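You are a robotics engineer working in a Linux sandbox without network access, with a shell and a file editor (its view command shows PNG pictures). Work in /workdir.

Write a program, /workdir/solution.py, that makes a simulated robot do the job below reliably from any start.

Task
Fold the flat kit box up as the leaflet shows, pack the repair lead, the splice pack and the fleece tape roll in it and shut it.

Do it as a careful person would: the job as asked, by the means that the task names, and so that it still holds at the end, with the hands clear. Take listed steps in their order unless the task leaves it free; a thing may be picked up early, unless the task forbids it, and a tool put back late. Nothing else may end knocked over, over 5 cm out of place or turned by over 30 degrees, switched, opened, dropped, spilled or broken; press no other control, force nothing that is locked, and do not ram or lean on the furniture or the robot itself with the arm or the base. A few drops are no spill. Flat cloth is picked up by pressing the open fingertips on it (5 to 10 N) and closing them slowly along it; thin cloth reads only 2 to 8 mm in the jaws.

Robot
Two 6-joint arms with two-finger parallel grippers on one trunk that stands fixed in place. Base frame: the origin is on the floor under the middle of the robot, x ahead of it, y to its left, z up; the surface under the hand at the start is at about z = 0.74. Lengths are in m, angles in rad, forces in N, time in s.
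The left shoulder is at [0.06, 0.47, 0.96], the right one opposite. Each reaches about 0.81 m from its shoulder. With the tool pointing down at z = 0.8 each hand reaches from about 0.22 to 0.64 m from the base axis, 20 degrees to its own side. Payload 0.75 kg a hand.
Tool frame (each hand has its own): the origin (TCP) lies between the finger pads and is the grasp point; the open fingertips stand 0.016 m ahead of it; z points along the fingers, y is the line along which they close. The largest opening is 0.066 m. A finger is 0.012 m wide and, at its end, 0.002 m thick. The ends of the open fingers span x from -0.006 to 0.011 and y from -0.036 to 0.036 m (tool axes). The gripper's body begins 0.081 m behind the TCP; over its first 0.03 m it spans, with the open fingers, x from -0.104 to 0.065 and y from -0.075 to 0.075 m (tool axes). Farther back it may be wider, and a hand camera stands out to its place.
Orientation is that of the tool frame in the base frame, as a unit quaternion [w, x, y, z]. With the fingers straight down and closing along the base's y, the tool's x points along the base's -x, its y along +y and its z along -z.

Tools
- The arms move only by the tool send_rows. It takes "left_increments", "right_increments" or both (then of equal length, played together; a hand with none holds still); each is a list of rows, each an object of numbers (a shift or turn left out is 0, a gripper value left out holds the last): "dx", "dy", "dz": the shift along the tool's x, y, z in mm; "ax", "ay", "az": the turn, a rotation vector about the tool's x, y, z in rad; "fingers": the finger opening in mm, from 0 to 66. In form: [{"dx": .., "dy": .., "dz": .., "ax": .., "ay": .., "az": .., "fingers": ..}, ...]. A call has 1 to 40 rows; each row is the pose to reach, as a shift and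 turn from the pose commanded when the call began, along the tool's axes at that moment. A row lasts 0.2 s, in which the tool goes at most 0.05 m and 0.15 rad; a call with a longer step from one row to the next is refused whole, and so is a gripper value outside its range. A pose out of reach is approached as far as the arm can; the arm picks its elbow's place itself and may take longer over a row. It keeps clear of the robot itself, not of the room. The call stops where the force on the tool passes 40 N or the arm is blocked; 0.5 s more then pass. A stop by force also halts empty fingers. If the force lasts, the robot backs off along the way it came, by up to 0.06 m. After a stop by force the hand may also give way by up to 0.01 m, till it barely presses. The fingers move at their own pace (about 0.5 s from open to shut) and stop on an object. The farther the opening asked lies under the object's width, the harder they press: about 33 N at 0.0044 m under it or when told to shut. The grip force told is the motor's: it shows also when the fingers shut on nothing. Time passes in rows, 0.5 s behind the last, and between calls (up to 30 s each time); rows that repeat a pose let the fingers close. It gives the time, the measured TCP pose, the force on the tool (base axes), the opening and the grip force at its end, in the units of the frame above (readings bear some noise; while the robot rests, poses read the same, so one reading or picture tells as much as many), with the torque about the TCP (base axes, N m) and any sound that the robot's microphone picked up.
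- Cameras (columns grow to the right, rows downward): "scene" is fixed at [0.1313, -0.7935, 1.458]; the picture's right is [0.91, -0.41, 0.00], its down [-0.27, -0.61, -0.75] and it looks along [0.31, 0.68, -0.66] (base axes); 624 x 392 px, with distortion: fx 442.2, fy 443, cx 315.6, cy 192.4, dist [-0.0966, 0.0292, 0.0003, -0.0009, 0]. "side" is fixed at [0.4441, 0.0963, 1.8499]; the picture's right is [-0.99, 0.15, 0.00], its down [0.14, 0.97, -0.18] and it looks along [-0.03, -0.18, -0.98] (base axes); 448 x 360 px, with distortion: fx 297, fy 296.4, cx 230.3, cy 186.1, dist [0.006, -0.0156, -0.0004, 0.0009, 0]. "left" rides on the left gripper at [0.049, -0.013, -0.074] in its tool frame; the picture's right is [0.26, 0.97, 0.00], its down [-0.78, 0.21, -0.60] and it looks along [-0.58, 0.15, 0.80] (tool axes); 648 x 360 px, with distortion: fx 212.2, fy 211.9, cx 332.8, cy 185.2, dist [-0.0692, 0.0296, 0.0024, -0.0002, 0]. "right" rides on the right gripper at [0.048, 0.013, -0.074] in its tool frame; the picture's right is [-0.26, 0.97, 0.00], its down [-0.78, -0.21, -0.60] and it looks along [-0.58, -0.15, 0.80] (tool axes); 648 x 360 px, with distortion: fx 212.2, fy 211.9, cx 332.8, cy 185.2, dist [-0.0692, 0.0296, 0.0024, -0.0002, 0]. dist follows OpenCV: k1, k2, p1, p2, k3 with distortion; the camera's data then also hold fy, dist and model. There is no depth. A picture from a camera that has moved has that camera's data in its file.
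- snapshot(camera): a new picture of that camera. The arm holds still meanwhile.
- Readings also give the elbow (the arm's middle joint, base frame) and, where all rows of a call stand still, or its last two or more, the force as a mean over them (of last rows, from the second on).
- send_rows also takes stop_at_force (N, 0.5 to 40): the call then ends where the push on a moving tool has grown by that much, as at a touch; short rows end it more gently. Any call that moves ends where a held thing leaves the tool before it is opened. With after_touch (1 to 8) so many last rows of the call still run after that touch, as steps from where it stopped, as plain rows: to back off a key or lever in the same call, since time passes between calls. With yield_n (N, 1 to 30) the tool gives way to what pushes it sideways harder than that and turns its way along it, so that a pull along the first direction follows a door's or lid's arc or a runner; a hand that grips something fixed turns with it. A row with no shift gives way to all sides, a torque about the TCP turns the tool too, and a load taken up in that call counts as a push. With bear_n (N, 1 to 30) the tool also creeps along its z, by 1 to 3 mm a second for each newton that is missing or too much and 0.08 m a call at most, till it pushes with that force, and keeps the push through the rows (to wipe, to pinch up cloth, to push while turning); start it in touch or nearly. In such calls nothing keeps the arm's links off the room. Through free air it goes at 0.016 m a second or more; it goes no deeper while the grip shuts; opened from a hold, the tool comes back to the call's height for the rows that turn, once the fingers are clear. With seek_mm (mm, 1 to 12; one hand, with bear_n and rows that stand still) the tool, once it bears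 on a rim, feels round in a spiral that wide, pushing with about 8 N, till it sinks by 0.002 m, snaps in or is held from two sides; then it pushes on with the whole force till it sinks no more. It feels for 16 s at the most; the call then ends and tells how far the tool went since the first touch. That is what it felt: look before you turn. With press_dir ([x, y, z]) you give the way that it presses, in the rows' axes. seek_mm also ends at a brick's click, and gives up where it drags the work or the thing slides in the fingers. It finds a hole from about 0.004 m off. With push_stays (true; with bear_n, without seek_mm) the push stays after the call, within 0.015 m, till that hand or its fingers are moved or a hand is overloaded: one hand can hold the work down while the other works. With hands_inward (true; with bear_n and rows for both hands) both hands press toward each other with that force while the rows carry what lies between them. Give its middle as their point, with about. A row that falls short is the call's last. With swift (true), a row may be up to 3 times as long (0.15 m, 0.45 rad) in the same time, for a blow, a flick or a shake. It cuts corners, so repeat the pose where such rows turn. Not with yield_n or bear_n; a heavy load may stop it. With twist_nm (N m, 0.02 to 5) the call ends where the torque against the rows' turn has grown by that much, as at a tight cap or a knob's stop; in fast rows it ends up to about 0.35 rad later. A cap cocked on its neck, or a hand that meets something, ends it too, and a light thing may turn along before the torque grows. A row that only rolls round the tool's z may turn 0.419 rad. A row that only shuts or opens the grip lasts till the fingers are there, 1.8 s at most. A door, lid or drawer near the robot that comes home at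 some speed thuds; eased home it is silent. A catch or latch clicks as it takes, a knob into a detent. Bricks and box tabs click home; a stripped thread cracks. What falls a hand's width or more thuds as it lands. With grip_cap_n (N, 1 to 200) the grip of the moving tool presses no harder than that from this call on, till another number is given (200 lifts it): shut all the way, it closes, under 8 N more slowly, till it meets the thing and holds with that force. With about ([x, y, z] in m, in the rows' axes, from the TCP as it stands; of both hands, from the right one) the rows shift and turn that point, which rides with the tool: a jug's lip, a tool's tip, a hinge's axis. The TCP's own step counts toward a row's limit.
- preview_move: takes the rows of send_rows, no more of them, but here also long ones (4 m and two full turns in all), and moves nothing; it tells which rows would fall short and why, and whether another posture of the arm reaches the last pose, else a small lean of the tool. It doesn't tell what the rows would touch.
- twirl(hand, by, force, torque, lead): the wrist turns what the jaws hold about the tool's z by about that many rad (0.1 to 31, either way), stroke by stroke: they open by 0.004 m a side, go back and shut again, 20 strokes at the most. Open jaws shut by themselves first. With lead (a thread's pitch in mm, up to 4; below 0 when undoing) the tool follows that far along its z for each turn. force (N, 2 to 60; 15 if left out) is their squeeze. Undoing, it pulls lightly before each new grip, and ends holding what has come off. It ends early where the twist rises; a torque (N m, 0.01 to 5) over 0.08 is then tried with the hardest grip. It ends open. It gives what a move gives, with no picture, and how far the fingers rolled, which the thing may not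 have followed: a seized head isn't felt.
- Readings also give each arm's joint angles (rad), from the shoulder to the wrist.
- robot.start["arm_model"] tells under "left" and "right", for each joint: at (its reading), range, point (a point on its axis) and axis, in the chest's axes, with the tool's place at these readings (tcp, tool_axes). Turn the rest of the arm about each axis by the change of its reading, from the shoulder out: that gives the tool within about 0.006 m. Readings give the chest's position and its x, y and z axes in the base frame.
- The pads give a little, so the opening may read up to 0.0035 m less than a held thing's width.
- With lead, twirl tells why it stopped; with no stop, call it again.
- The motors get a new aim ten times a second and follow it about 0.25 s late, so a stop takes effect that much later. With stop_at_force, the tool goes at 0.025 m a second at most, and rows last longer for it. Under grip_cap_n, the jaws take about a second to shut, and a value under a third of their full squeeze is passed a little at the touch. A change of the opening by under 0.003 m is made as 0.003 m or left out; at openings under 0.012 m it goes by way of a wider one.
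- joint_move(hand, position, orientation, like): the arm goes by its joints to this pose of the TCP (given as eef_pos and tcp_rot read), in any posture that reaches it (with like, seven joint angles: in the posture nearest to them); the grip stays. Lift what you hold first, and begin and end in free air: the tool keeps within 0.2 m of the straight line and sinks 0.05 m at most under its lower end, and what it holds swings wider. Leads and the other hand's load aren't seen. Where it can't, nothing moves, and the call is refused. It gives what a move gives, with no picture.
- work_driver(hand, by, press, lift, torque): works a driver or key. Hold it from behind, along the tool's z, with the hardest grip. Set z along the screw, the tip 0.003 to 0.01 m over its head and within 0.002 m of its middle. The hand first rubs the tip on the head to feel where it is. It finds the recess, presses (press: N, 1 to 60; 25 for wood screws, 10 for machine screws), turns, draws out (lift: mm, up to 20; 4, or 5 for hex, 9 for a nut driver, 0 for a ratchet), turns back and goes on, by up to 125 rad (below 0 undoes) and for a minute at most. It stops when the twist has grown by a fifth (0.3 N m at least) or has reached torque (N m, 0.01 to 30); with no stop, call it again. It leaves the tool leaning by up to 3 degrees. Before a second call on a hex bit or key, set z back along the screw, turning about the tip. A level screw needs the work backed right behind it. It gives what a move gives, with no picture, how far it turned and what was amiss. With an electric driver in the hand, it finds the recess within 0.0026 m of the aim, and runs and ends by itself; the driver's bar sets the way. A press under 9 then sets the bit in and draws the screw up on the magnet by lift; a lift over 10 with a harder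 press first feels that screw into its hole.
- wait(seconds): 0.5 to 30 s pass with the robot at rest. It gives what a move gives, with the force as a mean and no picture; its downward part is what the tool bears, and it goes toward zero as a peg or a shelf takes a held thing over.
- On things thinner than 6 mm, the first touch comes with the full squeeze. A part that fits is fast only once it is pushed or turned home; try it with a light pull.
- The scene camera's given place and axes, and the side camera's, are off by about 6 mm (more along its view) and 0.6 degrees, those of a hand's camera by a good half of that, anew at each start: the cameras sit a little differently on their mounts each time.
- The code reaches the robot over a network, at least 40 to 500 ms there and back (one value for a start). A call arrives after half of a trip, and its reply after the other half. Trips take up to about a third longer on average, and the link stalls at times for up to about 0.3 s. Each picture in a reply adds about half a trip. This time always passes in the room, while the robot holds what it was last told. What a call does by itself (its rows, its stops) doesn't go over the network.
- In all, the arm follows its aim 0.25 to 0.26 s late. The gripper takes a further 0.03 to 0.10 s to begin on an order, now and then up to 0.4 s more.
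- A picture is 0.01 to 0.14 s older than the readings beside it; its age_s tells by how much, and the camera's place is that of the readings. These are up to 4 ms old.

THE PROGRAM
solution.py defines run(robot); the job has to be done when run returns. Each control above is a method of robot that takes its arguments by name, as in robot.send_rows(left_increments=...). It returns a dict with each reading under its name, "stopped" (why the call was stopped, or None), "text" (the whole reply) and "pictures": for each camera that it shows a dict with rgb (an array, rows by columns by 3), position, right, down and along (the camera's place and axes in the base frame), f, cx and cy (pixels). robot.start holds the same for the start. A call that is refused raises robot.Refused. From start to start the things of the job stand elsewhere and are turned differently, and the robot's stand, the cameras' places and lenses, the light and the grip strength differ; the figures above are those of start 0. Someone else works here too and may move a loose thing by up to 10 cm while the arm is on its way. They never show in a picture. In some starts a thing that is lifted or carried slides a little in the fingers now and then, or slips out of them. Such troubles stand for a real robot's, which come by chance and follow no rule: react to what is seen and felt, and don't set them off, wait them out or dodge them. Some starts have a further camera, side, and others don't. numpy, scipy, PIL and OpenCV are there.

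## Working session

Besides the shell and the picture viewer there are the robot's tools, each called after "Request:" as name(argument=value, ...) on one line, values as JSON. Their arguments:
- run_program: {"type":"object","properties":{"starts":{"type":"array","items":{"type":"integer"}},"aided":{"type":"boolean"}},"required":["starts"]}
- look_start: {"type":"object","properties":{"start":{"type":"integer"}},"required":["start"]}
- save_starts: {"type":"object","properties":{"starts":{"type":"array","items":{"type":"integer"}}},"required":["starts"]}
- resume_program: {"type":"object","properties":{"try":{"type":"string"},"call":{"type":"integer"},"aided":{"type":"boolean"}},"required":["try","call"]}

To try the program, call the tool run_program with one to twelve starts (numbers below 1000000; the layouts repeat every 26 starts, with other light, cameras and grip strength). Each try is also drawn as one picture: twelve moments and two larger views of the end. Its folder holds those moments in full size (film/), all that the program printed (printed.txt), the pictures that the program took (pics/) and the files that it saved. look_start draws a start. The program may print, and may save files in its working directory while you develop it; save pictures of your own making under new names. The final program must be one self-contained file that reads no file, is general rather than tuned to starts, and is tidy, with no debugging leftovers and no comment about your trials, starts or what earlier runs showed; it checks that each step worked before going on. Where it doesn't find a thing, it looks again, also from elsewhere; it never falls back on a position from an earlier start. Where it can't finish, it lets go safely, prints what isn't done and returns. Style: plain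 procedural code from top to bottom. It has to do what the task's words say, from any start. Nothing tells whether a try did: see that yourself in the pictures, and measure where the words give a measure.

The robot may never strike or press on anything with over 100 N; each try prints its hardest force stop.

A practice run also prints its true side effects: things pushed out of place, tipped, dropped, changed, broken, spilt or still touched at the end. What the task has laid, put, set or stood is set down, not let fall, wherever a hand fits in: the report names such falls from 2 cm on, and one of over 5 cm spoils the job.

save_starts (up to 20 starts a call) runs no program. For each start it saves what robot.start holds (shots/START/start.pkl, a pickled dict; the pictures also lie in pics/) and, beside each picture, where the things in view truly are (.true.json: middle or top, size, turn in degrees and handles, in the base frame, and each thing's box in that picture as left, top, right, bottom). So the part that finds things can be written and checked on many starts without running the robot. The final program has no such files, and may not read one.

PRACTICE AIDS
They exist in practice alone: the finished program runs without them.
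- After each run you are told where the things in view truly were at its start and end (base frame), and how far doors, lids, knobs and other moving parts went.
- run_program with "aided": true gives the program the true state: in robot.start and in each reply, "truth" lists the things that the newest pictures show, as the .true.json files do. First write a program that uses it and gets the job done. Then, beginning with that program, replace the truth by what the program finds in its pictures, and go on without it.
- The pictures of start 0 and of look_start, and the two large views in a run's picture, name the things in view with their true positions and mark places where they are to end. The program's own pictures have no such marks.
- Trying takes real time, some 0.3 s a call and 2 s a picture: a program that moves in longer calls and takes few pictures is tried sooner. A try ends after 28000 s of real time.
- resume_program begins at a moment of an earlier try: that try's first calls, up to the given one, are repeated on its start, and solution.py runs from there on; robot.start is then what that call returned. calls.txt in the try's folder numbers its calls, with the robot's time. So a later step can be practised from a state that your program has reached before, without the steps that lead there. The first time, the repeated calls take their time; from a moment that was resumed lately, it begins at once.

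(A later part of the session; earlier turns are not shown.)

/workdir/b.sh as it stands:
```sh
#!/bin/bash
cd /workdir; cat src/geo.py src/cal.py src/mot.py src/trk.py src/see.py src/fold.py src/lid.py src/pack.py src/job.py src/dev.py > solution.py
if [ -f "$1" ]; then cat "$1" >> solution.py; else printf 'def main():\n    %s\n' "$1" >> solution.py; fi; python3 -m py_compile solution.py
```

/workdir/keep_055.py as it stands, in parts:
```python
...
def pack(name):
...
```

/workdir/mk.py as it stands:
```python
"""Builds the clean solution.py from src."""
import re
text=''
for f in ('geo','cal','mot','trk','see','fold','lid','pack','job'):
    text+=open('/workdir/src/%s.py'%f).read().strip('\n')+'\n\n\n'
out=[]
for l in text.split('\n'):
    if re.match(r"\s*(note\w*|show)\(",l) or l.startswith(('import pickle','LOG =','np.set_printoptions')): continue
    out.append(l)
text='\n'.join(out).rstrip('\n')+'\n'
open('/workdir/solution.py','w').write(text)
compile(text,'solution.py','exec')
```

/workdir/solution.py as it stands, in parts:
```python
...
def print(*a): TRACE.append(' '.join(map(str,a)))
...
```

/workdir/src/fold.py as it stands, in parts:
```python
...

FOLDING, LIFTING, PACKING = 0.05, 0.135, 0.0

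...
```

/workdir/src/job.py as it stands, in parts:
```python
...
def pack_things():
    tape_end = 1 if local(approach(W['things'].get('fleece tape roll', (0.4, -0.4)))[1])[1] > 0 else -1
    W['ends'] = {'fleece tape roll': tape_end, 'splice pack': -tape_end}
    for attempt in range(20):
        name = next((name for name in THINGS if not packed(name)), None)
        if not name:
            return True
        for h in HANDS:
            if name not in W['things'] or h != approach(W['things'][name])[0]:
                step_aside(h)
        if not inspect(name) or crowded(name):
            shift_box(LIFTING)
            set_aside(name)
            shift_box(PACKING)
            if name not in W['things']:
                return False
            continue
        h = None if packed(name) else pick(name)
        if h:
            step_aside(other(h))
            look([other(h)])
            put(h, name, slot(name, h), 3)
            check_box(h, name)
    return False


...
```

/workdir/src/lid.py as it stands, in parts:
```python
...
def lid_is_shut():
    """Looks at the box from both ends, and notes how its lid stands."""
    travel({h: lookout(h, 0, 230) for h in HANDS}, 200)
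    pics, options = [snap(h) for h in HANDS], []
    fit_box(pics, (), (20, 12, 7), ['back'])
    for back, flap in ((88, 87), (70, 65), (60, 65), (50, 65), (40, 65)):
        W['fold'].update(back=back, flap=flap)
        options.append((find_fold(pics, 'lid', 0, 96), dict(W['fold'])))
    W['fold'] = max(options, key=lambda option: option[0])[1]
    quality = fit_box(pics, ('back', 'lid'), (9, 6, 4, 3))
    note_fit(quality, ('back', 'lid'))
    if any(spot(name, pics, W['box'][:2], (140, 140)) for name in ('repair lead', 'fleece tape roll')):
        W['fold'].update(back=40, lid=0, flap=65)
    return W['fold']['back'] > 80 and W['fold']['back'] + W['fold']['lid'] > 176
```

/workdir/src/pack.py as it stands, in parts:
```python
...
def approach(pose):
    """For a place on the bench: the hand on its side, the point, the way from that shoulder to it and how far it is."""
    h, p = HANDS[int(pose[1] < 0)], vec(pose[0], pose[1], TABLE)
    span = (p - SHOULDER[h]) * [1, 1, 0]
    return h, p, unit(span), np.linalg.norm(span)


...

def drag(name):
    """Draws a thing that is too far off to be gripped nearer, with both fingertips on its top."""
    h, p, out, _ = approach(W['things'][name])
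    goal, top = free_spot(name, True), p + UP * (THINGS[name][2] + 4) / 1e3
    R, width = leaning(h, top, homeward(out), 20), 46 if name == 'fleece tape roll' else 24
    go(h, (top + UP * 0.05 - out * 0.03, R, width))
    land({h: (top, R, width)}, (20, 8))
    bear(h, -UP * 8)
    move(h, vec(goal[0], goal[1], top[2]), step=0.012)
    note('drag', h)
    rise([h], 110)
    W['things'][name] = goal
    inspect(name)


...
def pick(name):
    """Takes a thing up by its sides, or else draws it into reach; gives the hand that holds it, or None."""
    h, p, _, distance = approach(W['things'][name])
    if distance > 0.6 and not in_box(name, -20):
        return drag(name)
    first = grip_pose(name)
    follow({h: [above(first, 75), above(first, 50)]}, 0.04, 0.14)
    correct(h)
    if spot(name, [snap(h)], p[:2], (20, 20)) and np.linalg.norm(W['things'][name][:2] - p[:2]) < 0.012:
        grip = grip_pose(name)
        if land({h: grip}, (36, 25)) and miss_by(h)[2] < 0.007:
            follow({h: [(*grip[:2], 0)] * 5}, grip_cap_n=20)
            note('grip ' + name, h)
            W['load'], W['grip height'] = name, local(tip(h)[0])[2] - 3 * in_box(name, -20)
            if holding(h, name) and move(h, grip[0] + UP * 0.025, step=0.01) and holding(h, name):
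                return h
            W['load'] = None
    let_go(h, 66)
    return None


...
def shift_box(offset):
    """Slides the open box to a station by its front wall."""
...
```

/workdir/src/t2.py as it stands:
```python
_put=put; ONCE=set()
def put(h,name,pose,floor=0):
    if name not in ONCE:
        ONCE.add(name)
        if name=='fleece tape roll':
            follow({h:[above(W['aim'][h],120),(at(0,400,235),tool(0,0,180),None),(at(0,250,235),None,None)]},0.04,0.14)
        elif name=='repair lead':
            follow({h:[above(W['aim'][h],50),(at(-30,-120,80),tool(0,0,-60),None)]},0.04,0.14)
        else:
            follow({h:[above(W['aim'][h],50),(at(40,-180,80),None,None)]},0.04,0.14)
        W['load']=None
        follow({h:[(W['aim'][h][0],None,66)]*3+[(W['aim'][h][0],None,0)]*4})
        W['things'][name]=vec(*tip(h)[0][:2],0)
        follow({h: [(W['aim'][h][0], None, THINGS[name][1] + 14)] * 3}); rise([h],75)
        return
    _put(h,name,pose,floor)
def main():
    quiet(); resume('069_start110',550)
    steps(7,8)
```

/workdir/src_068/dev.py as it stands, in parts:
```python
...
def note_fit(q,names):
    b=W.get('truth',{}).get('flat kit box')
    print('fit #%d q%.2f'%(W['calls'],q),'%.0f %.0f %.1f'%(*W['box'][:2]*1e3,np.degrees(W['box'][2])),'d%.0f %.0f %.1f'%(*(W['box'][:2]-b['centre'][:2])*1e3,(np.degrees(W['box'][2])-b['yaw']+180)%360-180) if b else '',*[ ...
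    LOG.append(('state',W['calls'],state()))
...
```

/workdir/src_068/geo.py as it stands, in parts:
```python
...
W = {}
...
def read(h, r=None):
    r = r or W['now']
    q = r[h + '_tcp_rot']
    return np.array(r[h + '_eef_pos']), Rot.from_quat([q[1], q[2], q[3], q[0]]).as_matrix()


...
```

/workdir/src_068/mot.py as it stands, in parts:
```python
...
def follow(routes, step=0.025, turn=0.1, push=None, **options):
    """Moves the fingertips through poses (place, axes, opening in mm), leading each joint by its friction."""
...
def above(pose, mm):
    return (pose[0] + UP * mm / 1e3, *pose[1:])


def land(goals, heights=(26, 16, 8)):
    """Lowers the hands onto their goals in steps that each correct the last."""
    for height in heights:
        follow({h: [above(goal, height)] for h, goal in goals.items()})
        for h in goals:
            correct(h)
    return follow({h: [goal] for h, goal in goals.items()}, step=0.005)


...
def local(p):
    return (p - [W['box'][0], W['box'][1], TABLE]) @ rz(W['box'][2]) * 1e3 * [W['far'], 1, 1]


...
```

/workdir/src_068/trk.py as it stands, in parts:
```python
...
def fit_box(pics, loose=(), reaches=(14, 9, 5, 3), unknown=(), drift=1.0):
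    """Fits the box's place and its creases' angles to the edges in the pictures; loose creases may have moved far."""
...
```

```bash
cd /workdir && python3 - <<'E'
import re
def sub(f,a,b):
    s=open(f).read(); assert s.count(a)==1,(f,a,s.count(a)); open(f,'w').write(s.replace(a,b))
sub('src/mot.py',"""        follow({h: [above(goal, height)] for h, goal in goals.items()})
        for h in goals:""","""        if not follow({h: [above(goal, height)] for h, goal in goals.items()}) and W['now']['stopped']:
            return False
        for h in goals:""")
sub('src/fold.py',"FOLDING, LIFTING, PACKING = 0.05, 0.135, 0.0","FOLDING, LIFTING, PACKING, BACKED_OFF = 0.05, 0.135, 0.0, -0.08")
sub('src/job.py',"""            shift_box(LIFTING)
""","""            in_front = name in W['things'] and local(approach(W['things'][name])[1])[1] < 0
            shift_box(BACKED_OFF if in_front else LIFTING)
""")
sub('src/pack.py',"""        return drag(name)
""","""        drag(name)
        return None
""")
sub('src/lid.py',"""    quality = fit_box(pics, ('back', 'lid'), (9, 6, 4, 3))
    note_fit(quality, ('back', 'lid'))
""","""    fit_box(pics, ('back', 'lid'), (9, 6, 4, 3))
    note_fit(1, ('back', 'lid'))
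""")
E
grep -n "land(" src/{fold,lid,pack,job}.py; ./b.sh src/t2.py
```

```text
src/fold.py:95:    land({h: poses[h][0] for h in HANDS}, (16, 8))
src/fold.py:144:    land({h: jaws(crease, 1, 66, inset)})
src/fold.py:175:        land({h: pin}, (16, 8))
src/fold.py:215:    land({h: clear}, (20, 9))
src/fold.py:258:        if land({h: pose}, (16, 8)) and bear(h, -UP * push / 2) and bear(h, -UP * push):
src/fold.py:272:    land({h: pose(start)}, (45, 20, 10))
src/fold.py:286:    land({h: pose(126, 30)}, (15,))
src/fold.py:296:    land({h: pose}, (20, 8))
src/fold.py:322:    land({h: lifter((-224, 9), -10)}, (20, 10))
src/lid.py:20:    land({h: front_grip(0, 40)}, (45, 20, 8))
src/lid.py:30:    land({h: start}, (15,))
src/pack.py:131:    land({h: (top, R, width)}, (20, 8))
src/pack.py:180:        if land({h: grip}, (36, 25)) and miss_by(h)[2] < 0.007:
src/pack.py:202:        land({h: goal}, (45, 25, 10))
```

Request:
resume_program(try="069_start110", call=550, aided=true)

```text
start 110: the program ran to its end; ended at 1253 s after 314 calls; force stops 0; side effects: kit tape was dropped, not set down; fleece tape roll was let fall 18 cm into its place; picture: runs/072_start110/film.png
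truly, at the start (base frame, m): flat kit box middle [0.422, -0.007, 0.741], turned 178.0 degrees; repair lead middle [0.487, 0.393, 0.75], turned -32.0 degrees; flat kit box inside top [0.422, -0.009, 0.743], turned 178.0 degrees; splice pack middle [0.55, 0.284, 0.751], turned 5.0 degrees; fleece tape roll middle [0.373, -0.49, 0.749], turned -101.0 degrees; flat kit box back wall middle [0.416, -0.133, 0.741], turned to -0.0 degrees (shut 90.0, open 0.0); flat kit box inner wall middle [0.429, 0.173, 0.741], turned to 0.0 degrees (shut 90.0, open 0.0); flat kit box lid middle [0.411, -0.253, 0.741], turned to 0.0 degrees (shut 90.0, open 0.0); flat kit box right back ear middle [0.291, -0.127, 0.741], turned to 0.0 degrees (shut 90.0, open 0.0); flat kit box wall top middle [0.428, 0.146, 0.741], turned to -0.0 degrees (shut 90.0, open 0.0); flat kit box right front ear middle [0.302, 0.125, 0.741], turned to -0.0 degrees (shut 90.0, open 0.0); flat kit box front wall middle [0.427, 0.118, 0.741], turned to -0.0 degrees (shut 90.0, open 0.0); flat kit box right lid wing middle [0.295, -0.252, 0.741], turned to 0.0 degrees (shut 90.0, open 0.0); flat kit box left back ear middle [0.542, -0.138, 0.741], turned to 0.0 degrees (shut 90.0, open 0.0); flat kit box left lid wing middle [0.527, -0.262, 0.741], turned to 0.0 degrees (shut 90.0, open 0.0); flat kit box right side middle [0.296, -0.002, 0.741], turned to 0.0 degrees (shut 90.0, open 0.0)
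truly, at the end (base frame, m): flat kit box middle [0.4, 0.002, 0.741], turned -179.0 degrees; repair lead middle [0.356, -0.005, 0.753], turned -89.0 degrees; flat kit box inside top [0.4, 0.0, 0.743], turned -179.0 degrees; splice pack middle [0.438, 0.037, 0.754], turned -89.0 degrees; fleece tape roll middle [0.408, -0.256, 0.758], turned -92.0 degrees; flat kit box lid flap middle [0.405, -0.349, 0.766], turned to 63.3 degrees (shut 90.0, open 0.0); flat kit box left lid wing middle [0.498, -0.246, 0.766], turned to 95.2 degrees (shut 90.0, open 0.0); flat kit box lid middle [0.403, -0.244, 0.747], turned to -3.4 degrees (shut 90.0, open 0.0); flat kit box right lid wing middle [0.308, -0.248, 0.766], turned to 95.2 degrees (shut 90.0, open 0.0); flat kit box wall top middle [0.398, 0.101, 0.79], turned to 82.0 degrees (shut 90.0, open 0.0); flat kit box back wall middle [0.401, -0.124, 0.743], turned to 4.4 degrees (shut 90.0, open 0.0); flat kit box front wall middle [0.398, 0.104, 0.766], turned to 89.5 degrees (shut 90.0, open 0.0); flat kit box inner wall middle [0.398, 0.097, 0.767], turned to 97.1 degrees (shut 90.0, open 0.0); flat kit box left back ear middle [0.476, -0.094, 0.766], turned to 91.3 degrees (shut 90.0, open 0.0); flat kit box right back ear middle [0.326, -0.096, 0.765], turned to 91.8 degrees (shut 90.0, open 0.0)
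truly, parts that move: flat kit box back wall turns from 90 (shut) to 0 (open) degrees: -0 at the start, -0 to 36.9 on the way, 4.4 at the end; flat kit box inner wall turns from 90 (shut) to 0 (open) degrees: 0 at the start, 0 to 98.9 on the way, 97.1 at the end; flat kit box lid turns from 90 (shut) to 0 (open) degrees: 0 at the start, -3.4 to 0 on the way, -3.4 at the end; flat kit box right back ear turns from 90 (shut) to 0 (open) degrees: 0 at the start, 0 to 91.9 on the way, 91.8 at the end; flat kit box wall top turns from 90 (shut) to 0 (open) degrees: -0 at the start, -0 to 82.5 on the way, 82 at the end; flat kit box right front ear turns from 90 (shut) to 0 (open) degrees: -0 at the start, -0 to 89.6 on the way, 89.6 at the end; flat kit box front wall turns from 90 (shut) to 0 (open) degrees: -0 at the start, -0 to 89.9 on the way, 89.5 at the end; flat kit box right lid wing turns from 90 (shut) to 0 (open) degrees: 0 at the start, 0 to 95.3 on the way, 95.2 at the end
7#857 FAILED pack the three things t1253 stops 0
```

```bash
cd /workdir && cut -c1-170 runs/072_start110/trace.txt | head -90
```

```text
== 7 pack the three things #550 t850
  spot #553 repair 0.89 [488. 389.] 326 d [ 1. -4.] z750 t0
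  spot #555 repair 0.81 [488. 390.] 328 d [ 1. -3.] z750 t0
  grip repair lead #559 w37.4 g18 F13
fit #562 q0.82 403 4 180.3 d1 -0 -0.7
fit #568 q0.54 403 2 180.2 d2 -1 -0.8
  spot #569 repair 0.10 [400. 160.] 16 d [49. -1.] z750 t0
  spot #585 repair 0.64 [358. 155.] 187 d [ 7. -6.] z750 t0
  spot #587 repair 0.93 [354. 160.] 189 d [ 3. -1.] z750 t0
fit #590 q0.72 403 1 180.2 d2 -2 -0.8 ba 37/37? li -2/-1
  front #596 w8.3 g28 F10
fit #601 q0.75 401 -81 180.0 d1 -1 -1.0 ba 35/37? li -1/-1
  spot #603 repair 0.90 [354. 161.] 189 d [3. 0.] z750 t0
  spot #605 repair 0.81 [354. 159.] 189 d [ 3. -2.] z750 t0
  grip repair lead #609 w37.4 g17 F6
  put repair lead #615 w37.4 g17 F11
  spot #619 repair 0.86 [358. 417.] 89 d [ 1. -3.] z750 t0
fit #622 q0.73 400 -82 180.0 d0 -2 -1.0 ba 35/36? li -1/-1
  front #628 w8.3 g28 F13
fit #633 q0.73 395 -4 179.6 d0 -2 -0.4 ba 34/36? li -0/-1
  spot #636 repair 0.86 [358. 417.] 89 d [ 1. -3.] z750 t0
  spot #638 repair 0.80 [361. 416.] 89 d [ 4. -4.] z750 t0
  grip repair lead #642 w37.4 g17 F5
fit #645 q0.77 394 -3 179.8 d-1 -1 -0.2
  put repair lead #650 w37.4 g16 F8
fit #654 q0.48 396 -3 179.7 d1 -1 -0.3
  spot #655 repair 0.83 [353.  -9.] 270 d [ 2. -1.] z753 t0
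  spot #658 splice 0.86 [582. 479.] 0 d [ 5. -5.] z751 t0
  spot #660 splice 0.83 [582. 479.] 0 d [ 5. -5.] z751 t0
  grip splice pack #664 w44.6 g16 F9
fit #667 q0.78 396 -1 179.8 d1 1 -0.2
fit #673 q0.58 397 -3 179.7 d2 -1 -0.3
  spot #674 splice 0.09 [435. 169.] 16 d [  0. -15.] z751 t0
  spot #674 repair 0.74 [354.  -8.] 272 d [3. 0.] z753 t0
  spot #690 splice 0.79 [438. 180.] 0 d [ 3. -4.] z751 t0
  spot #692 splice 0.87 [437. 181.] 0 d [ 2. -3.] z751 t0
  spot #694 splice 0.83 [437. 181.] 0 d [ 2. -3.] z751 t0
  grip splice pack #698 w44.5 g18 F8
fit #701 q0.80 396 -1 179.9 d1 1 -0.1
  put splice pack #706 w44.5 g18 F10
fit #710 q0.58 396 -4 179.7 d2 -2 -0.3
  spot #711 repair 0.81 [353.  -8.] 272 d [3. 0.] z753 t0
  spot #711 splice 0.81 [435.  30.] 268 d [ 2. -3.] z754 t0
  spot #714 fleece 0.75 [ 370. -493.] 0 d [-3. -3.] z749 t0
  spot #716 fleece 0.75 [ 369. -493.] 0 d [-4. -3.] z749 t0
  grip fleece tape roll #720 w54.6 g18 F6
fit #723 q0.72 395 -2 179.5 d1 0 -0.5
fit #729 q0.62 395 -6 179.7 d1 -4 -0.3
  spot #730 fleece 0.00 [ 392. -272.] 0 d [ -9. -19.] z789 t13
  spot #730 repair 0.76 [352. -10.] 269 d [ 2. -2.] z753 t0
  spot #746 fleece 0.57 [ 395. -246.] 0 d [-6.  7.] z789 t13
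  spot #748 fleece 0.43 [ 408. -252.] 0 d [7. 1.] z789 t13
  spot #762 fleece 0.57 [ 395. -246.] 0 d [-6.  7.] z789 t13
  spot #764 fleece 0.44 [ 408. -252.] 0 d [7. 1.] z789 t13
  spot #778 fleece 0.57 [ 394. -246.] 0 d [-7.  7.] z789 t13
  spot #780 fleece 0.43 [ 409. -252.] 0 d [8. 1.] z789 t13
fit #783 q0.73 396 -3 179.8 d2 -1 -0.2 ba 15/16? li -3/-3
  front #789 w8.3 g28 F11
fit #794 q0.75 400 132 179.2 d3 -2 -0.8 ba 11/11 li -4/-3?
  spot #808 fleece 0.53 [ 399. -110.] 0 d [-2. 12.] z776 t8
  spot #810 fleece 0.36 [ 412. -122.] 0 d [11.  0.] z776 t8
  spot #824 fleece 0.54 [ 400. -111.] 0 d [-1. 11.] z776 t8
  spot #826 fleece 0.38 [ 412. -122.] 0 d [11.  0.] z776 t8
  spot #840 fleece 0.50 [ 399. -112.] 0 d [-2. 10.] z776 t8
  spot #842 fleece 0.39 [ 412. -122.] 0 d [11.  0.] z776 t8
fit #845 q0.77 399 132 179.2 d2 -2 -0.8 ba 10/11 li -3/-3
  front #851 w8.3 g28 F10
fit #856 q0.77 401 -0 180.2 d1 -2 -0.8 ba 5/11? li -5/-3
== False Fbe=91 Flw=95 Fs=89 Nbe=92 Nlw=95 Ns=90 flap=63 fw=90 in=97 lid=-3 top=82 |400 2 741 -179 t0
== end Fbe=91 Flw=95 Nbe=92 Nlw=95 bw=4 flap=63 fw=90 in=97 lid=-3 top=82 |400 2 741 -179 t0
```

View /workdir/runs/072_start110/film.png

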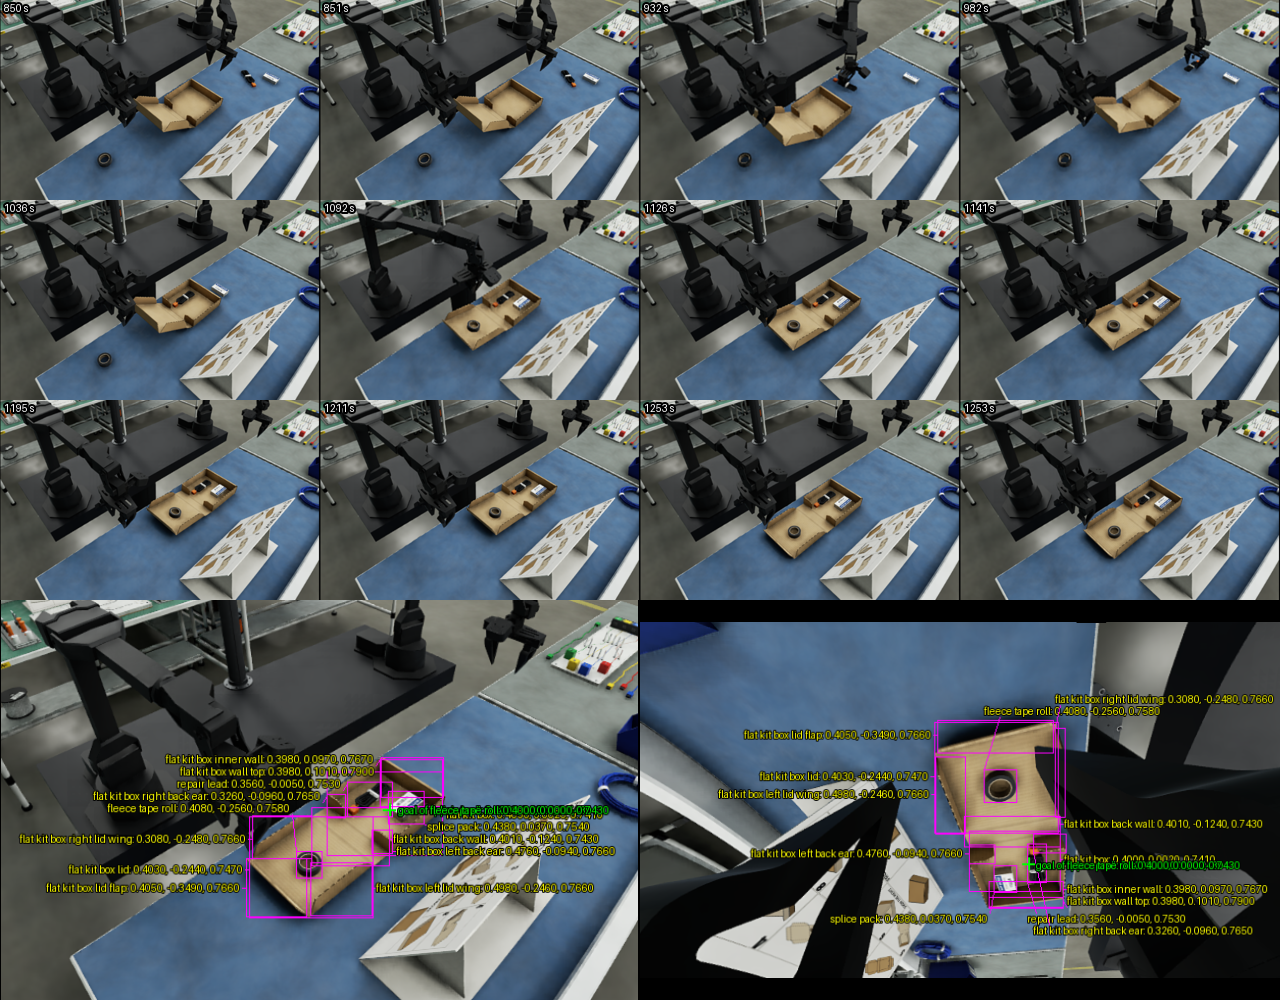

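```bash
cd /workdir && python3 - <<'E'
def sub(f,a,b):
    s=open(f).read(); assert s.count(a)==1,(f,a,s.count(a)); open(f,'w').write(s.replace(a,b))
sub('src/job.py',"""-tape_end}
    for attempt in range(20):""","""-tape_end}
    vain_searches = 0
    for attempt in range(20):""")
sub('src/job.py',"""            if name not in W['things']:
                return False
            continue""","""            vain_searches += name not in W['things']
            if vain_searches == 3:
                return False
            continue""")
E
./b.sh "quiet(); resume('072_start110',857); steps(7,8)"; tail -3 runs/072_start110/calls.txt | cut -c1-150
```

```text
862 1252.1 s send_rows
863 1253.2 s send_rows
864 1253.3 s snapshot
```

Request:
resume_program(try="072_start110", call=857, aided=true)

```text
start 110: the program ran to its end; ended at 1446 s after 121 calls; force stops 0; side effects: none; picture: runs/073_start110/film.png
truly, at the start (base frame, m): flat kit box middle [0.422, -0.007, 0.741], turned 178.0 degrees; repair lead middle [0.487, 0.393, 0.75], turned -32.0 degrees; flat kit box inside top [0.422, -0.009, 0.743], turned 178.0 degrees; splice pack middle [0.55, 0.284, 0.751], turned 5.0 degrees; fleece tape roll middle [0.373, -0.49, 0.749], turned -101.0 degrees; flat kit box back wall middle [0.416, -0.133, 0.741], turned to -0.0 degrees (shut 90.0, open 0.0); flat kit box inner wall middle [0.429, 0.173, 0.741], turned to 0.0 degrees (shut 90.0, open 0.0); flat kit box lid middle [0.411, -0.253, 0.741], turned to 0.0 degrees (shut 90.0, open 0.0); flat kit box right back ear middle [0.291, -0.127, 0.741], turned to 0.0 degrees (shut 90.0, open 0.0); flat kit box wall top middle [0.428, 0.146, 0.741], turned to -0.0 degrees (shut 90.0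, open 0.0); flat kit box right front ear middle [0.302, 0.125, 0.741], turned to -0.0 degrees (shut 90.0, open 0.0); flat kit box front wall middle [0.427, 0.118, 0.741], turned to -0.0 degrees (shut 90.0, open 0.0); flat kit box right lid wing middle [0.295, -0.252, 0.741], turned to 0.0 degrees (shut 90.0, open 0.0); flat kit box left back ear middle [0.542, -0.138, 0.741], turned to 0.0 degrees (shut 90.0, open 0.0); flat kit box left lid wing middle [0.527, -0.262, 0.741], turned to 0.0 degrees (shut 90.0, open 0.0); flat kit box right side middle [0.296, -0.002, 0.741], turned to 0.0 degrees (shut 90.0, open 0.0)
truly, at the end (base frame, m): flat kit box middle [0.403, 0.007, 0.741], turned -179.0 degrees; repair lead middle [0.353, -0.003, 0.753], turned -84.0 degrees; flat kit box inside top [0.403, 0.005, 0.743], turned -179.0 degrees; splice pack middle [0.441, 0.041, 0.754], turned -89.0 degrees; flat kit box wall top middle [0.402, 0.105, 0.79], turned to 82.5 degrees (shut 90.0, open 0.0); flat kit box front wall middle [0.402, 0.108, 0.766], turned to 89.5 degrees (shut 90.0, open 0.0); flat kit box inner wall middle [0.402, 0.101, 0.767], turned to 96.6 degrees (shut 90.0, open 0.0); flat kit box back wall middle [0.404, -0.096, 0.766], turned to 87.5 degrees (shut 90.0, open 0.0); flat kit box lid flap middle [0.402, 0.097, 0.763], turned to 85.3 degrees (shut 90.0, open 0.0); flat kit box left back ear middle [0.479, -0.091, 0.766], turned to 89.5 degrees (shut 90.0, open 0.0); flat kit box right back ear middle [0.33, -0.093, 0.766], turned to 89.4 degrees (shut 90.0, open 0.0)
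truly, parts that move: flat kit box back wall turns from 90 (shut) to 0 (open) degrees: -0 at the start, -0 to 90.6 on the way, 87.5 at the end; flat kit box inner wall turns from 90 (shut) to 0 (open) degrees: 0 at the start, 0 to 98.9 on the way, 96.6 at the end; flat kit box lid turns from 90 (shut) to 0 (open) degrees: 0 at the start, -3.4 to 94.4 on the way, 94.4 at the end; flat kit box right back ear turns from 90 (shut) to 0 (open) degrees: 0 at the start, 0 to 91.9 on the way, 89.4 at the end; flat kit box wall top turns from 90 (shut) to 0 (open) degrees: -0 at the start, -0 to 82.9 on the way, 82.5 at the end; flat kit box right front ear turns from 90 (shut) to 0 (open) degrees: -0 at the start, -0 to -0 on the way, -0 at the end; flat kit box front wall turns from 90 (shut) to 0 (open) degrees: -0 at the start, -0 to 90 on the way, 89.5 at the end; flat kit box right lid wing turns from 90 (shut) to 0 (open) degrees: 0 at the start, 0 to 95.3 on the way, 95.1 at the end
7#895 8#971 t1446 stops 0
```

```bash
cd /workdir && python3 mk.py && wc -l solution.py && (python3 -m pyflakes solution.py 2>&1 | head; true) && python3 - <<'E'
import ast,re
src=open('/workdir/solution.py').read()
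t=ast.parse(src)
names=[n.id for n in ast.walk(t) if isinstance(n,ast.Name) and isinstance(n.ctx,ast.Load)]
for n in t.body:
    if isinstance(n,ast.FunctionDef):
        if n.name not in names: print('unused fn',n.name)
        st={x.id for x in ast.walk(n) if isinstance(x,ast.Name) and isinstance(x.ctx,ast.Store)}|{a.arg for a in n.args.args}
        ld={x.id for x in ast.walk(n) if isinstance(x,ast.Name) and isinstance(x.ctx,ast.Load)}
        u=st-ld-{'_','attempt'}
        if u: print(n.name,'unused',u)
    if isinstance(n,ast.Assign):
        for x in ast.walk(n):
            if isinstance(x,ast.Name) and isinstance(x.ctx,ast.Store) and x.id not in names: print('unused const',x.id)
print([ (i+1,len(l)) for i,l in enumerate(src.split('\n')) if len(l)>150])
print(re.findall(r'.*(?:open\(|pickle|truth|print\().*',src))
E
sed -n 1,12p solution.py; sed -n '/^def jacobian/,/^TIP/p' solution.py
```

```text
1689 solution.py
python3.13: No module named pyflakes
unused fn unproject
bent unused {'h'}
find_fold unused {'points'}
unused fn run
[(957, 163), (1117, 161), (1123, 162), (1143, 151), (1144, 154), (1145, 153), (1146, 159), (1219, 162)]
['def footprint(name, pose, margin=0):', '    own = footprint(name, pose)[:, None]', "    return min([np.linalg.norm(own - footprint(n, p), axis=2).min() * 1e3 for n, p in W['things'].items() if n != name] + [100])", '    return -max(cv2.pointPolygonTest(hull, tuple(p), True) for p in footprint(name, pose)[:, :2] * 1e3)', "    known = [footprint(n, p, 25) for n, p in W['things'].items()]", '                around = footprint(name, pose, 20)', "    a, b, _ = local(footprint(name, W['things'][name])).T", "        print('A move was refused:', refusal)", "    print('Not done: ' + '; '.join(what for what, _ in STEPS[done:]) if done < len(STEPS)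 else 'The box is folded, packed and shut.')"]
import re
import cv2
import numpy as np
from scipy import ndimage as ndi
from scipy.spatial.transform import Rotation as Rot

HANDS = ('left', 'right')
SIGN = {'left': -1.0, 'right': 1.0}
SHOULDER = {'left': np.array([0.06, 0.47, 0.96]), 'right': np.array([0.06, -0.47, 0.96])}
TABLE = 0.74
CARD = 0.003
W = {}
def jacobian(h, q):
    p, R = fk(h, q)
    moved = [fk(h, q + e * 1e-5) for e in np.eye(6)]
    return np.array([np.r_[p1 - p, rotvec(R1 @ R.T)] for p1, R1 in moved]).T * 1e5


HALF = [(0, -201.7), (38, -201.7), (39.5, -204.7), (71, -204.7), (72.5, -201.7), (96.2, -201.7), (99, -156.2),
        (99, -149.5), (102.5, -149.5), (102.5, -101.5), (104.5, -101.5), (104.5, -157.2), (137.9, -157.2),
        (147.9, -138.1), (147.9, -98.2), (149.9, -98.2), (149.9, 98.2), (147.9, 98.2), (147.9, 136.1),
        (137.9, 155.5), (104.5, 155.5), (104.5, 101.5), (102.5, 101.5), (102.5, 149.7), (98.5, 149.7), (98.5, 157.7),
        (111.2, 162.9), (122.7, 175.1), (137.3, 200.7), (137.3, 322.4), (98.2, 338.1), (98.2, 343.3), (93, 343.3),
        (80.8, 384.7), (0, 384.7)]
OUTLINE = np.array(HALF + [(-x, y) for x, y in HALF[-2:0:-1]]) / 1e3
HAND_SPREAD = np.r_[0.02, 0.01, 0.01, 0.035, 0.035, 0.035, 0.005, 0.005, 0.003, 0.003, 0.005, [0.004] * 3]
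NUDGE_SPREAD = np.r_[[0.0006] * 3, [0.002] * 3]
MOUNT = {'left': (-0.5438, -0.4179, 1.2643), 'right': (-0.4483, -0.5822, 1.7595)}
FINGER_SHAPES = np.array([[[-9.0, 35.0, -4.0], [-1.6, 33.0, 16.0], [8.7, 33.1, 16.1], [12.4, 42.8, -4.0]],
                          [[-7.6, 34.1, -4.0], [-1.7, 32.9, 16.0], [8.5, 32.9, 16.0], [12.7, 41.0, -4.0]]]) / 1e3
FIXED_SPREAD = np.r_[0.006, 0.006, 0.012, [0.01] * 3]


def outline_samples():
    points, normals = [], []
    for a, b in zip(OUTLINE, np.roll(OUTLINE, -1, 0)):
        length = np.linalg.norm(b - a)
        if length < 0.008 or (0.1 < abs(a[0]) < 0.106 and a[0] == b[0]):
            continue
        t = (b - a) / length
        for s in np.linspace(0.002, length - 0.002, max(2, int(length / 0.005))):
            points.append([*(a + t * s), CARD])
            normals.append([t[1], -t[0], 0])
    return np.array(points), np.array(normals)


def prepare(pic, name, r):
    u, _, vt = np.linalg.svd(np.array([pic['right'], pic['down'], pic['along']], float).T)
    pic = dict(pic, name=name, told=(np.array(pic['position'], float), u @ vt), nudge=np.zeros(6))
    if name in HANDS:
        pic['q'] = read_joints(name, r)
        pic['opening'] = r[name + '_grip_width']
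    rgb = cv2.GaussianBlur(pic['rgb'].astype(np.float32), (0, 0), 0.6)
    pic['red'], pic['value'] = rgb[..., 0].copy(), rgb.max(2)
    pic['warm'] = (rgb[..., 0] - rgb[..., 2]) / (rgb[..., 0] + rgb[..., 2] + 30)
    pic['tan'] = (rgb[..., 0] - rgb[..., 2]) / (cv2.dilate(rgb[..., 0] + rgb[..., 2], np.ones((5, 5))) + 30)
    pic['violet'] = (rgb[..., 2] + 0.8 * rgb[..., 0] - 1.8 * rgb[..., 1]) / (rgb.sum(2) + 30)
    return pic


def bent(h, q, cal):
    load = vec(0, np.sin(q[1] + 0.2) + 0.7 * np.sin(q[1] + q[2]) - 1.3, np.sin(q[1] + q[2]) - 0.9, 0, 0, 0)
    return q + cal[:6] + load * vec(0, cal[6], cal[7], 0, 0, 0)


def mount(h, cal):
    R = rv(MOUNT[h])
    return vec(0.0487, 0.013 * SIGN[h], -0.0742) + R @ cal[-6:-3], R @ rv(cal[-3:])


def camera(pic, cal=None, nudge=None):
    name = pic['name']
    cal = W['cal'][name] if cal is None else cal
    nudge = pic['nudge'] if nudge is None else nudge
    if name in HANDS:
        (p, R), (c, M) = fk(name, bent(name, pic['q'], cal)), mount(name, cal)
        c, R = p + R @ c, R @ M
    else:
        c, R = pic['told']
        c, R = c + R @ cal[:3], R @ rv(cal[3:])
    return c + nudge[:3], rv(nudge[3:]) @ R


def finger_edges(h, opening):
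    points, ahead = [], []
    for shape, side in zip(FINGER_SHAPES, (SIGN[h], -SIGN[h])):
        g = (shape + [0, opening / 2 - 0.033, 0]) * [1, side, 1]
        for a, b, count in zip(g, g[1:], (8, 5, 8)):
            for t in np.linspace(0.17, 0.85, count):
                points.append(a + (b - a) * t)
                ahead.append(unit(b - a) * side)
    return np.array(points), np.array(ahead)


def finger_targets(pic, cal, reach):
    points, ahead = finger_edges(pic['name'], pic['opening'])
    c, R = mount(pic['name'], cal)
    uv = project(pic, (points - c) @ R)
    along = project(pic, (points + ahead * 1e-3 - c) @ R) - uv
    n = along[:, ::-1] * [1, -1] / np.linalg.norm(along, axis=1)[:, None]
    s = np.arange(-reach - 2, reach + 2.01, 0.5)
    value = sample(pic['value'], uv[:, None] + n[:, None] * s[None, :, None])
    ok, shift = peak((value[:, 6:-2] - value[:, 2:-6]) * (value[:, :-8] < 70), s[4:-4], 20)
    return points[ok], (uv + n * shift[:, None])[ok], n[ok]


def peak(rise, s, least):
    k = np.argmax(rise * (1 - 0.3 * np.abs(s) / s[-1]), 1)
    i = np.arange(len(k))
    ok = (rise[i, k] > least) & (k > 0) & (k < len(s) - 1)
    k = np.clip(k, 1, len(s) - 2)
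    a, b, c = rise[i, k - 1], rise[i, k], rise[i, k + 1]
    return ok, s[k] + (s[1] - s[0]) * np.clip(0.5 * (a - c) / np.minimum(a - 2 * b + c, -1e-6), -1, 1)


def placed(box, points):
    return points @ rz(box[2]).T + [box[0], box[1], TABLE]


def find_blank(pics):
    step = 0.005
    X, Y = np.meshgrid(np.arange(-0.1, 1.0, step), np.arange(-0.8, 0.8, step))
    grid = np.stack([X, Y, 0 * X + TABLE], -1)
    votes = np.zeros(X.shape, np.float32)
    for pic in pics:
        c, R = camera(pic)
        q = (grid - c) @ R
        uv = project(pic, q)
        warm, red = sample(pic['warm'], uv), sample(pic['red'], uv)
        votes += in_view(pic, q, uv) * (1.0 * ((warm > 0.1) & (red > 90)) - (warm < -0.12))
    best = (-1e9, None)
    for yaw in np.radians(np.arange(0, 360, 2)):
        shape = np.zeros((181, 181), np.uint8)
        corners = (OUTLINE - [0, 0.09]) @ rz(yaw)[:2, :2].T / step + 90
        cv2.fillPoly(shape, [np.round(corners * 16).astype(np.int32)], 1, shift=4)
        pattern = 3.0 * shape - 2.0 * cv2.dilate(shape, np.ones((9, 9)))
        score = cv2.matchTemplate(votes, pattern.astype(np.float32), cv2.TM_CCORR) / shape.sum()
        i, j = np.unravel_index(score.argmax(), score.shape)
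        if score[i, j] > best[0]:
            best = (score[i, j], vec(X[i + 90, j + 90] + 0.09 * np.sin(yaw), Y[i + 90, j + 90] - 0.09 * np.cos(yaw), yaw))
    return best[1] if best[0] > 0.3 else None


def edge_targets(pic, cam, points, normals, reach):
    c, R = cam
    q = (points - c) @ R
    uv = project(pic, q)
    along = project(pic, (points + np.cross([0, 0, 1e-3], normals) - c) @ R) - uv
    n = along[:, ::-1] * [1, -1] / (np.linalg.norm(along, axis=1)[:, None] + 1e-9)
    n *= np.sign(((project(pic, (points + normals * 1e-3 - c) @ R) - uv) * n).sum(1))[:, None]
    s = np.arange(-reach - 4, reach + 4.01, 0.5)
    line = uv[:, None] + n[:, None] * s[None, :, None]
    warm, red = sample(pic['warm'], line), sample(pic['red'], line)
    drop = (red[:, 6:-10] - red[:, 10:-6]) * (warm[:, :-16] > 0.07) * (warm[:, 16:] < -0.04)
    ok, shift = peak(drop, s[8:-8], 12)
    return ok & in_view(pic, q, uv, 5), uv + n * shift[:, None], n


def linearise(miss, y):
    r = miss(y)
    return r, np.stack([miss(y + e * 1e-5) - r for e in np.eye(len(y))], 1) * 1e5


def calibrate(pics, reaches):
    names = list(W['cal'])
    spread = np.concatenate([[0.05, 0.05, 0.2]] + [HAND_SPREAD if n in HANDS else FIXED_SPREAD for n in names]
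                            + [NUDGE_SPREAD * (1 if p['name'] in HANDS else 0.01) for p in pics])
    ends = 3 + np.cumsum([0] + [len(W['cal'][n]) for n in names])
    x = np.concatenate([W['box']] + [W['cal'][n] for n in names] + [p['nudge'] for p in pics])
    mean = np.r_[x[:3], np.zeros(len(x) - 3)]
    points, normals = outline_samples()
    for reach in reaches:
        A, b, misses = np.diag(spread ** -2.0), (mean - x) / spread ** 2, []
        for i, pic in enumerate(pics):
            k = names.index(pic['name'])
            own = np.r_[0:3, ends[k]:ends[k + 1], ends[-1] + 6 * i + np.arange(6)]
            y = x[own]
            span = reach if pic['name'] in HANDS else max(3, reach / 3)
            ok, target, n = edge_targets(pic, camera(pic, y[3:-6], y[-6:]), placed(y, points), normals @ rz(y[2]).T, span)
            if pic['name'] in HANDS:
                tips, tip_target, tip_n = finger_targets(pic, y[3:-6], min(reach, 16))

            def miss(y):
                c, R = camera(pic, y[3:-6], y[-6:])
                r = ((project(pic, (placed(y, points[ok]) - c) @ R) - target[ok]) * n[ok]).sum(1)
                if pic['name'] in HANDS:
                    c, R = mount(pic['name'], y[3:-6])
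                    r = np.r_[r, ((project(pic, (tips - c) @ R) - tip_target) * tip_n).sum(1)]
                return r
            if ok.sum() < 20:
                continue
            r, J = linearise(miss, y)
            w = 1 / (1 + (r / max(0.6, span / 5)) ** 2) / max(1.5, span / 2) ** 2
            A[np.ix_(own, own)] += J.T @ (J * w[:, None])
            b[own] -= J.T @ (w * r)
            misses.append((pic['name'], int(ok.sum()), round(float(np.median(np.abs(r))), 2)))
        x = x + np.linalg.solve(A, b)
    W['box'] = x[:3]
    W['cal'] = {n: x[ends[k]:ends[k + 1]] for k, n in enumerate(names)}
    for pic, nudge in zip(pics, x[ends[-1]:].reshape(-1, 6)):
        pic['nudge'] = nudge
    return misses


TIP = vec(0.0035, 0, 0.016)
```

```bash
cd /workdir && cat src/trk.py
```

```text
def both(half):
    return half + [(-a, b) for a, b in half[::-1]]


# Each panel of the blank, in mm: the panel it hangs on, its crease's distance from the floor's middle,
# the way it lies from that crease, and its outline.
PANELS = {
    'floor': (None, 0, (0, 0), both([(101.5, -101.5), (101.5, 101.5)])),
    'front': ('floor', 101.5, (0, -1), both([(102.5, -101.5), (102.5, -149.5)])),
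    'top': ('front', 149.5, (0, -1), both([(99, -149.5), (99, -156.2)])),
    'inner': ('top', 156.2, (0, -1), both([(99, -156.2), (96.2, -201.7), (72.5, -201.7), (71, -204.7), (39.5, -204.7), (38, -201.7)])),
    'back': ('floor', 101.5, (0, 1), both([(102.5, 101.5), (102.5, 149.7)])),
    'lid': ('back', 149.7, (0, 1), both([(98.3, 149.7), (98.3, 342.7)])),
    'flap': ('lid', 342.7, (0, 1), both([(93, 342.7), (80.8, 384.7)]))}
for side, s in (('near', -1), ('far', 1)):
    PANELS[side + ' side'] = ('floor', 101.5, (s, 0), np.array([(101.5, -98.2), (149.9, -98.2), (149.9, 98.2), (101.5, 98.2)]) * [s, 1])
    PANELS[side + ' front ear'] = (side + ' side', 98.2, (0, -1), np.array(
        [(104.5, -98.2), (104.5, -157.2), (137.9, -157.2), (147.9, -138.1), (147.9, -98.2)]) * [s, 1])
    PANELS[side + ' back ear'] = (side + ' side', 98.2, (0, 1), np.array(
        [(104.5, 98.2), (104.5, 155.5), (137.9, 155.5), (147.9, 136.1), (147.9, 98.2)]) * [s, 1])
    PANELS[side + ' wing'] = ('lid', 97, (s, 0), np.array(
        [(97, 157.7), (98.5, 157.7), (111.2, 162.9), (122.7, 175.1), (137.3, 200.7), (137.3, 322.4), (97, 338.5)]) * [s, 1])
NAMES = list(PANELS)
SLOT = np.array([(38, -96.8), (73, -96.8), (73, -92.8), (38, -92.8)])


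def panel_samples():
    """Points along the panels' edges, their outward normals and their panels; and a map of the flat blank's panels."""
    points, normals, owners, chart = [], [], [], np.full((1300, 700), -1, np.int16)
    shapes = [(k, np.array(PANELS[name][3], float), 1) for k, name in enumerate(NAMES)]
    for k, corners, solid in shapes + [(0, SLOT * [s, 1], -1) for s in (1, -1)]:
        cv2.fillPoly(chart, [np.round(corners * 2 + [350, 450]).astype(np.int32)], k if solid > 0 else -1)
        turning = solid * np.sign(cv2.contourArea(corners.astype(np.float32), True))
        for a, b in zip(corners, np.roll(corners, -1, 0)):
            length = np.linalg.norm(b - a)
            t = (b - a) / length
            for s in np.linspace(3, length - 3, max(2, int(length / 6))) if length > 10 else ():
                points.append([*(a + t * s), 0])
                normals.append(vec(t[1], -t[0], 0) * turning)
                owners.append(k)
    return np.array(points), np.array(normals), np.array(owners), chart


EDGE_POINTS, EDGE_NORMALS, EDGE_OWNERS, CHART = panel_samples()


def frames(state):
    """For each panel the turn and shift that take its flat mid-plane (mm) to its place in the room (m)."""
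    turns, shifts = [rz(state[2]) * [W['far'], 1, 1] / 1e3], [vec(state[0], state[1], TABLE + CARD / 2)]
    for name, angle in zip(NAMES[1:], state[3:]):
        parent, distance, out = PANELS[name][:3]
        out, k = vec(*out, 0), NAMES.index(parent)
        R = (np.eye(3) + (np.cos(angle) - 1) * (np.outer(out, out) + np.outer(UP, UP))
             + np.sin(angle) * (np.outer(UP, out) - np.outer(out, UP)))
        shifts.append(shifts[k] + turns[k] @ (out - R @ out) * distance)
        turns.append(turns[k] @ R)
    return np.array(turns), np.array(shifts)


def box_state():
    return np.r_[W['box'], np.radians([W['fold'][name] for name in NAMES[1:]])]


def in_room(state, points, owners):
    turns, shifts = frames(state)
    return np.einsum('nij,nj->ni', turns[owners], points) + shifts[owners]


def first_hit(state, eye, targets):
    """Which panel a ray from the eye to each target meets first (-1: none), and at what share of the way."""
    turns, shifts = frames(state)
    start = np.einsum('kji,kj->ki', turns, eye - shifts) * 1e6
    ray = np.einsum('kji,nj->nki', turns, targets - eye) * 1e6
    share = -start[:, 2] / np.where(np.abs(ray[..., 2]) < 1e-9, 1e-9, ray[..., 2])
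    spot = np.clip((start[:, :2] + ray[..., :2] * share[..., None]) * 2 + [350.5, 450.5], 0, [699, 1299]).astype(int)
    share = np.where((CHART[spot[..., 1], spot[..., 0]] == np.arange(len(NAMES))) & (share > 0), share, np.inf)
    return np.where(np.isfinite(share.min(1)), share.argmin(1), -1), share.min(1)


def visible_edges(pic, state):
    """The edge points that the picture should show, their pixels and normals, and whether card lies behind them."""
    c, R = camera(pic)
    middle = in_room(state, EDGE_POINTS, EDGE_OWNERS)
    ahead = in_room(state, EDGE_POINTS + np.cross(UP, EDGE_NORMALS), EDGE_OWNERS) - middle
    across = np.cross(ahead, middle - c)
    across /= np.linalg.norm(across, axis=1)[:, None] + 1e-12
    flat = np.einsum('nji,nj->ni', frames(state)[0][EDGE_OWNERS], across) * 1e3
    facing = (flat * EDGE_NORMALS).sum(1)
    across, flat = across * np.sign(facing)[:, None], flat * np.sign(facing)[:, None]
    points = EDGE_POINTS + np.outer(np.sign(flat[:, 2]), UP) * 1.5
    rim = in_room(state, points, EDGE_OWNERS)
    q = (rim - c) @ R
    uv = project(pic, q)
    along = project(pic, (rim + ahead - c) @ R) - uv
    n = along[:, ::-1] * [1, -1] / (np.linalg.norm(along, axis=1)[:, None] + 1e-9)
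    n *= np.sign(((project(pic, (rim + across * 1e-3 - c) @ R) - uv) * n).sum(1))[:, None]
    behind, share = first_hit(state, c, middle + across * 0.0025)
    seen = in_view(pic, q, uv, 5) & (first_hit(state, c, middle)[1] > 0.985) & (share > 1.08)
    return points[seen], EDGE_OWNERS[seen], uv[seen], n[seen], behind[seen] >= 0


def own_arms(pic):
    """The dark pixels that may be the robot's hands, in front of the card."""
    dark = pic['value'] < 45
    if pic['name'] in HANDS:
        (c, M), fingers = mount(pic['name'], W['cal'][pic['name']]), np.zeros(dark.shape, np.uint8)
        for side in (1, -1):
            corners = [(0.0035 + x * (0.008 + 0.4 * d), side * (pic['opening'] / 2 - 0.002 + y * (0.007 + 0.5 * d)), 0.018 - d)
                       for d in (0, 0.04, 0.075) for x in (-1, 1) for y in (0, 1)]
            cv2.fillConvexPoly(fingers, cv2.convexHull(project(pic, (corners - c) @ M).astype(np.int32)), 1)
        dark &= fingers > 0
    return dark.astype(np.float32)


def edge_strength(pic, uv, n, on_card, reach):
    """How much the picture looks like the card's edge at each step along the normals."""
    if 'arms' not in pic:
        pic['arms'] = own_arms(pic)
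    s = np.arange(-reach - 4, reach + 4.01, 0.5)
    line = uv[:, None] + n[:, None] * s[None, :, None]
    warm, shade = sample(pic['tan'], line), np.log(sample(pic['red'], line) + 20)
    card = np.maximum(warm[:, :-16], warm[:, 4:-12]) > 0.07
    against_bench = (warm[:, 6:-10] - warm[:, 10:-6]) * (np.minimum(warm[:, 12:-4], warm[:, 16:]) < 0.04) * (sample(pic['arms'], line)[:, 16:] < 0.5)
    against_card = 0.5 * np.abs(shade[:, 6:-10] - shade[:, 10:-6]) * (warm[:, 16:] > 0.07)
    return np.where(on_card[:, None], against_card, against_bench) * card, s[8:-8]


def family(names):
    """The numbers of these panels and of all that hang on them."""
    members = []
    for k, name in enumerate(NAMES):
        if name in names or (k and NAMES.index(PANELS[name][0]) in members):
            members.append(k)
    return members


def fit_box(pics, loose=(), reaches=(14, 9, 5, 3), unknown=(), drift=1.0):
    """Fits the box's place and its creases' angles to the edges in the pictures; loose creases may have moved far."""
    state = mean = box_state()
    spread = np.r_[0.01 * drift, 0.01 * drift, 0.05 * drift, [0.3 if name in loose else 0.01 for name in NAMES[1:]]]
    for reach in reaches:
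        A, b, found, wanted = np.diag(spread ** -2.0), (mean - state) / spread ** 2, 0, 1
        for pic in pics:
            points, owners, uv, n, on_card = visible_edges(pic, state)
            if len(points) < 10:
                continue
            ok, shift = peak(*edge_strength(pic, uv, n, on_card, reach), 0.07)
            ok &= ~np.isin(owners, family(unknown))
            if ok.sum() < 10:
                continue
            c, R = camera(pic)
            target = (uv + n * shift[:, None])[ok]
            r, J = linearise(lambda y: ((project(pic, (in_room(y, points[ok], owners[ok]) - c) @ R) - target) * n[ok]).sum(1), state)
            w = np.where(on_card[ok], 0.3, 1) / (1 + (r / max(1, reach / 4)) ** 2) / max(2, reach / 2) ** 2
            A, b = A + J.T @ (J * w[:, None]), b - J.T @ (w * r)
            found, wanted = found + (np.abs(r) < 2).sum(), wanted + len(points)
        state = state + np.linalg.solve(A, b)
    W['box'], W['fold'] = state[:3], dict(zip(NAMES[1:], np.degrees(state[3:])))
    return found / wanted


def find_fold(pics, name, low, high):
    """Sets a crease to the angle at which its panel's edges agree best with the pictures."""
    angles, scores = np.arange(low, high + 1, 2.0), []
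    for W['fold'][name] in angles:
        scores.append(0)
        for pic in pics:
            points, owners, uv, n, on_card = visible_edges(pic, box_state())
            own = np.isin(owners, family([name]))
            if own.any():
                strength = edge_strength(pic, uv[own], n[own], on_card[own], 2)[0].max(1)
                scores[-1] += (np.minimum(strength, 0.2) - 0.03).sum()
    W['fold'][name] = angles[np.argmax(scores)]
    return max(scores)


def seek_box(pics):
    """Sets the box to the place nearby at which its panels cover the most card and the least bench in the pictures."""
    rows, cols = np.nonzero(CHART[::40, ::40] >= 0)
    points = in_room(box_state(), np.c_[cols * 20 - 175, rows * 20 - 225, 0 * rows], CHART[rows * 40, cols * 40]) - at(0, 0, 0)
    shifts = np.array([(x, y, 0) for x in range(-120, 121, 8) for y in range(-120, 121, 8)]) / 1e3
    cards = [((pic['warm'] > 0.1) * (pic['red'] > 60) - 2 * (pic['warm'] < -0.12) * (pic['value'] > 60)).astype(np.float32) for pic in pics]
    best = (-np.inf, None)
    for turn in np.radians(np.arange(-30, 31, 3)):
        score = 0
        for pic, card in zip(pics, cards):
            c, R = camera(pic)
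            q = (points @ rz(turn).T + at(0, 0, 0) + shifts[:, None] - c) @ R
            uv = project(pic, q)
            score = score + (sample(card, uv) * in_view(pic, q, uv)).sum(1)
        if score.max() > best[0]:
            best = (score.max(), W['box'] + [*shifts[score.argmax(), :2], turn])
    W['box'] = best[1]
```

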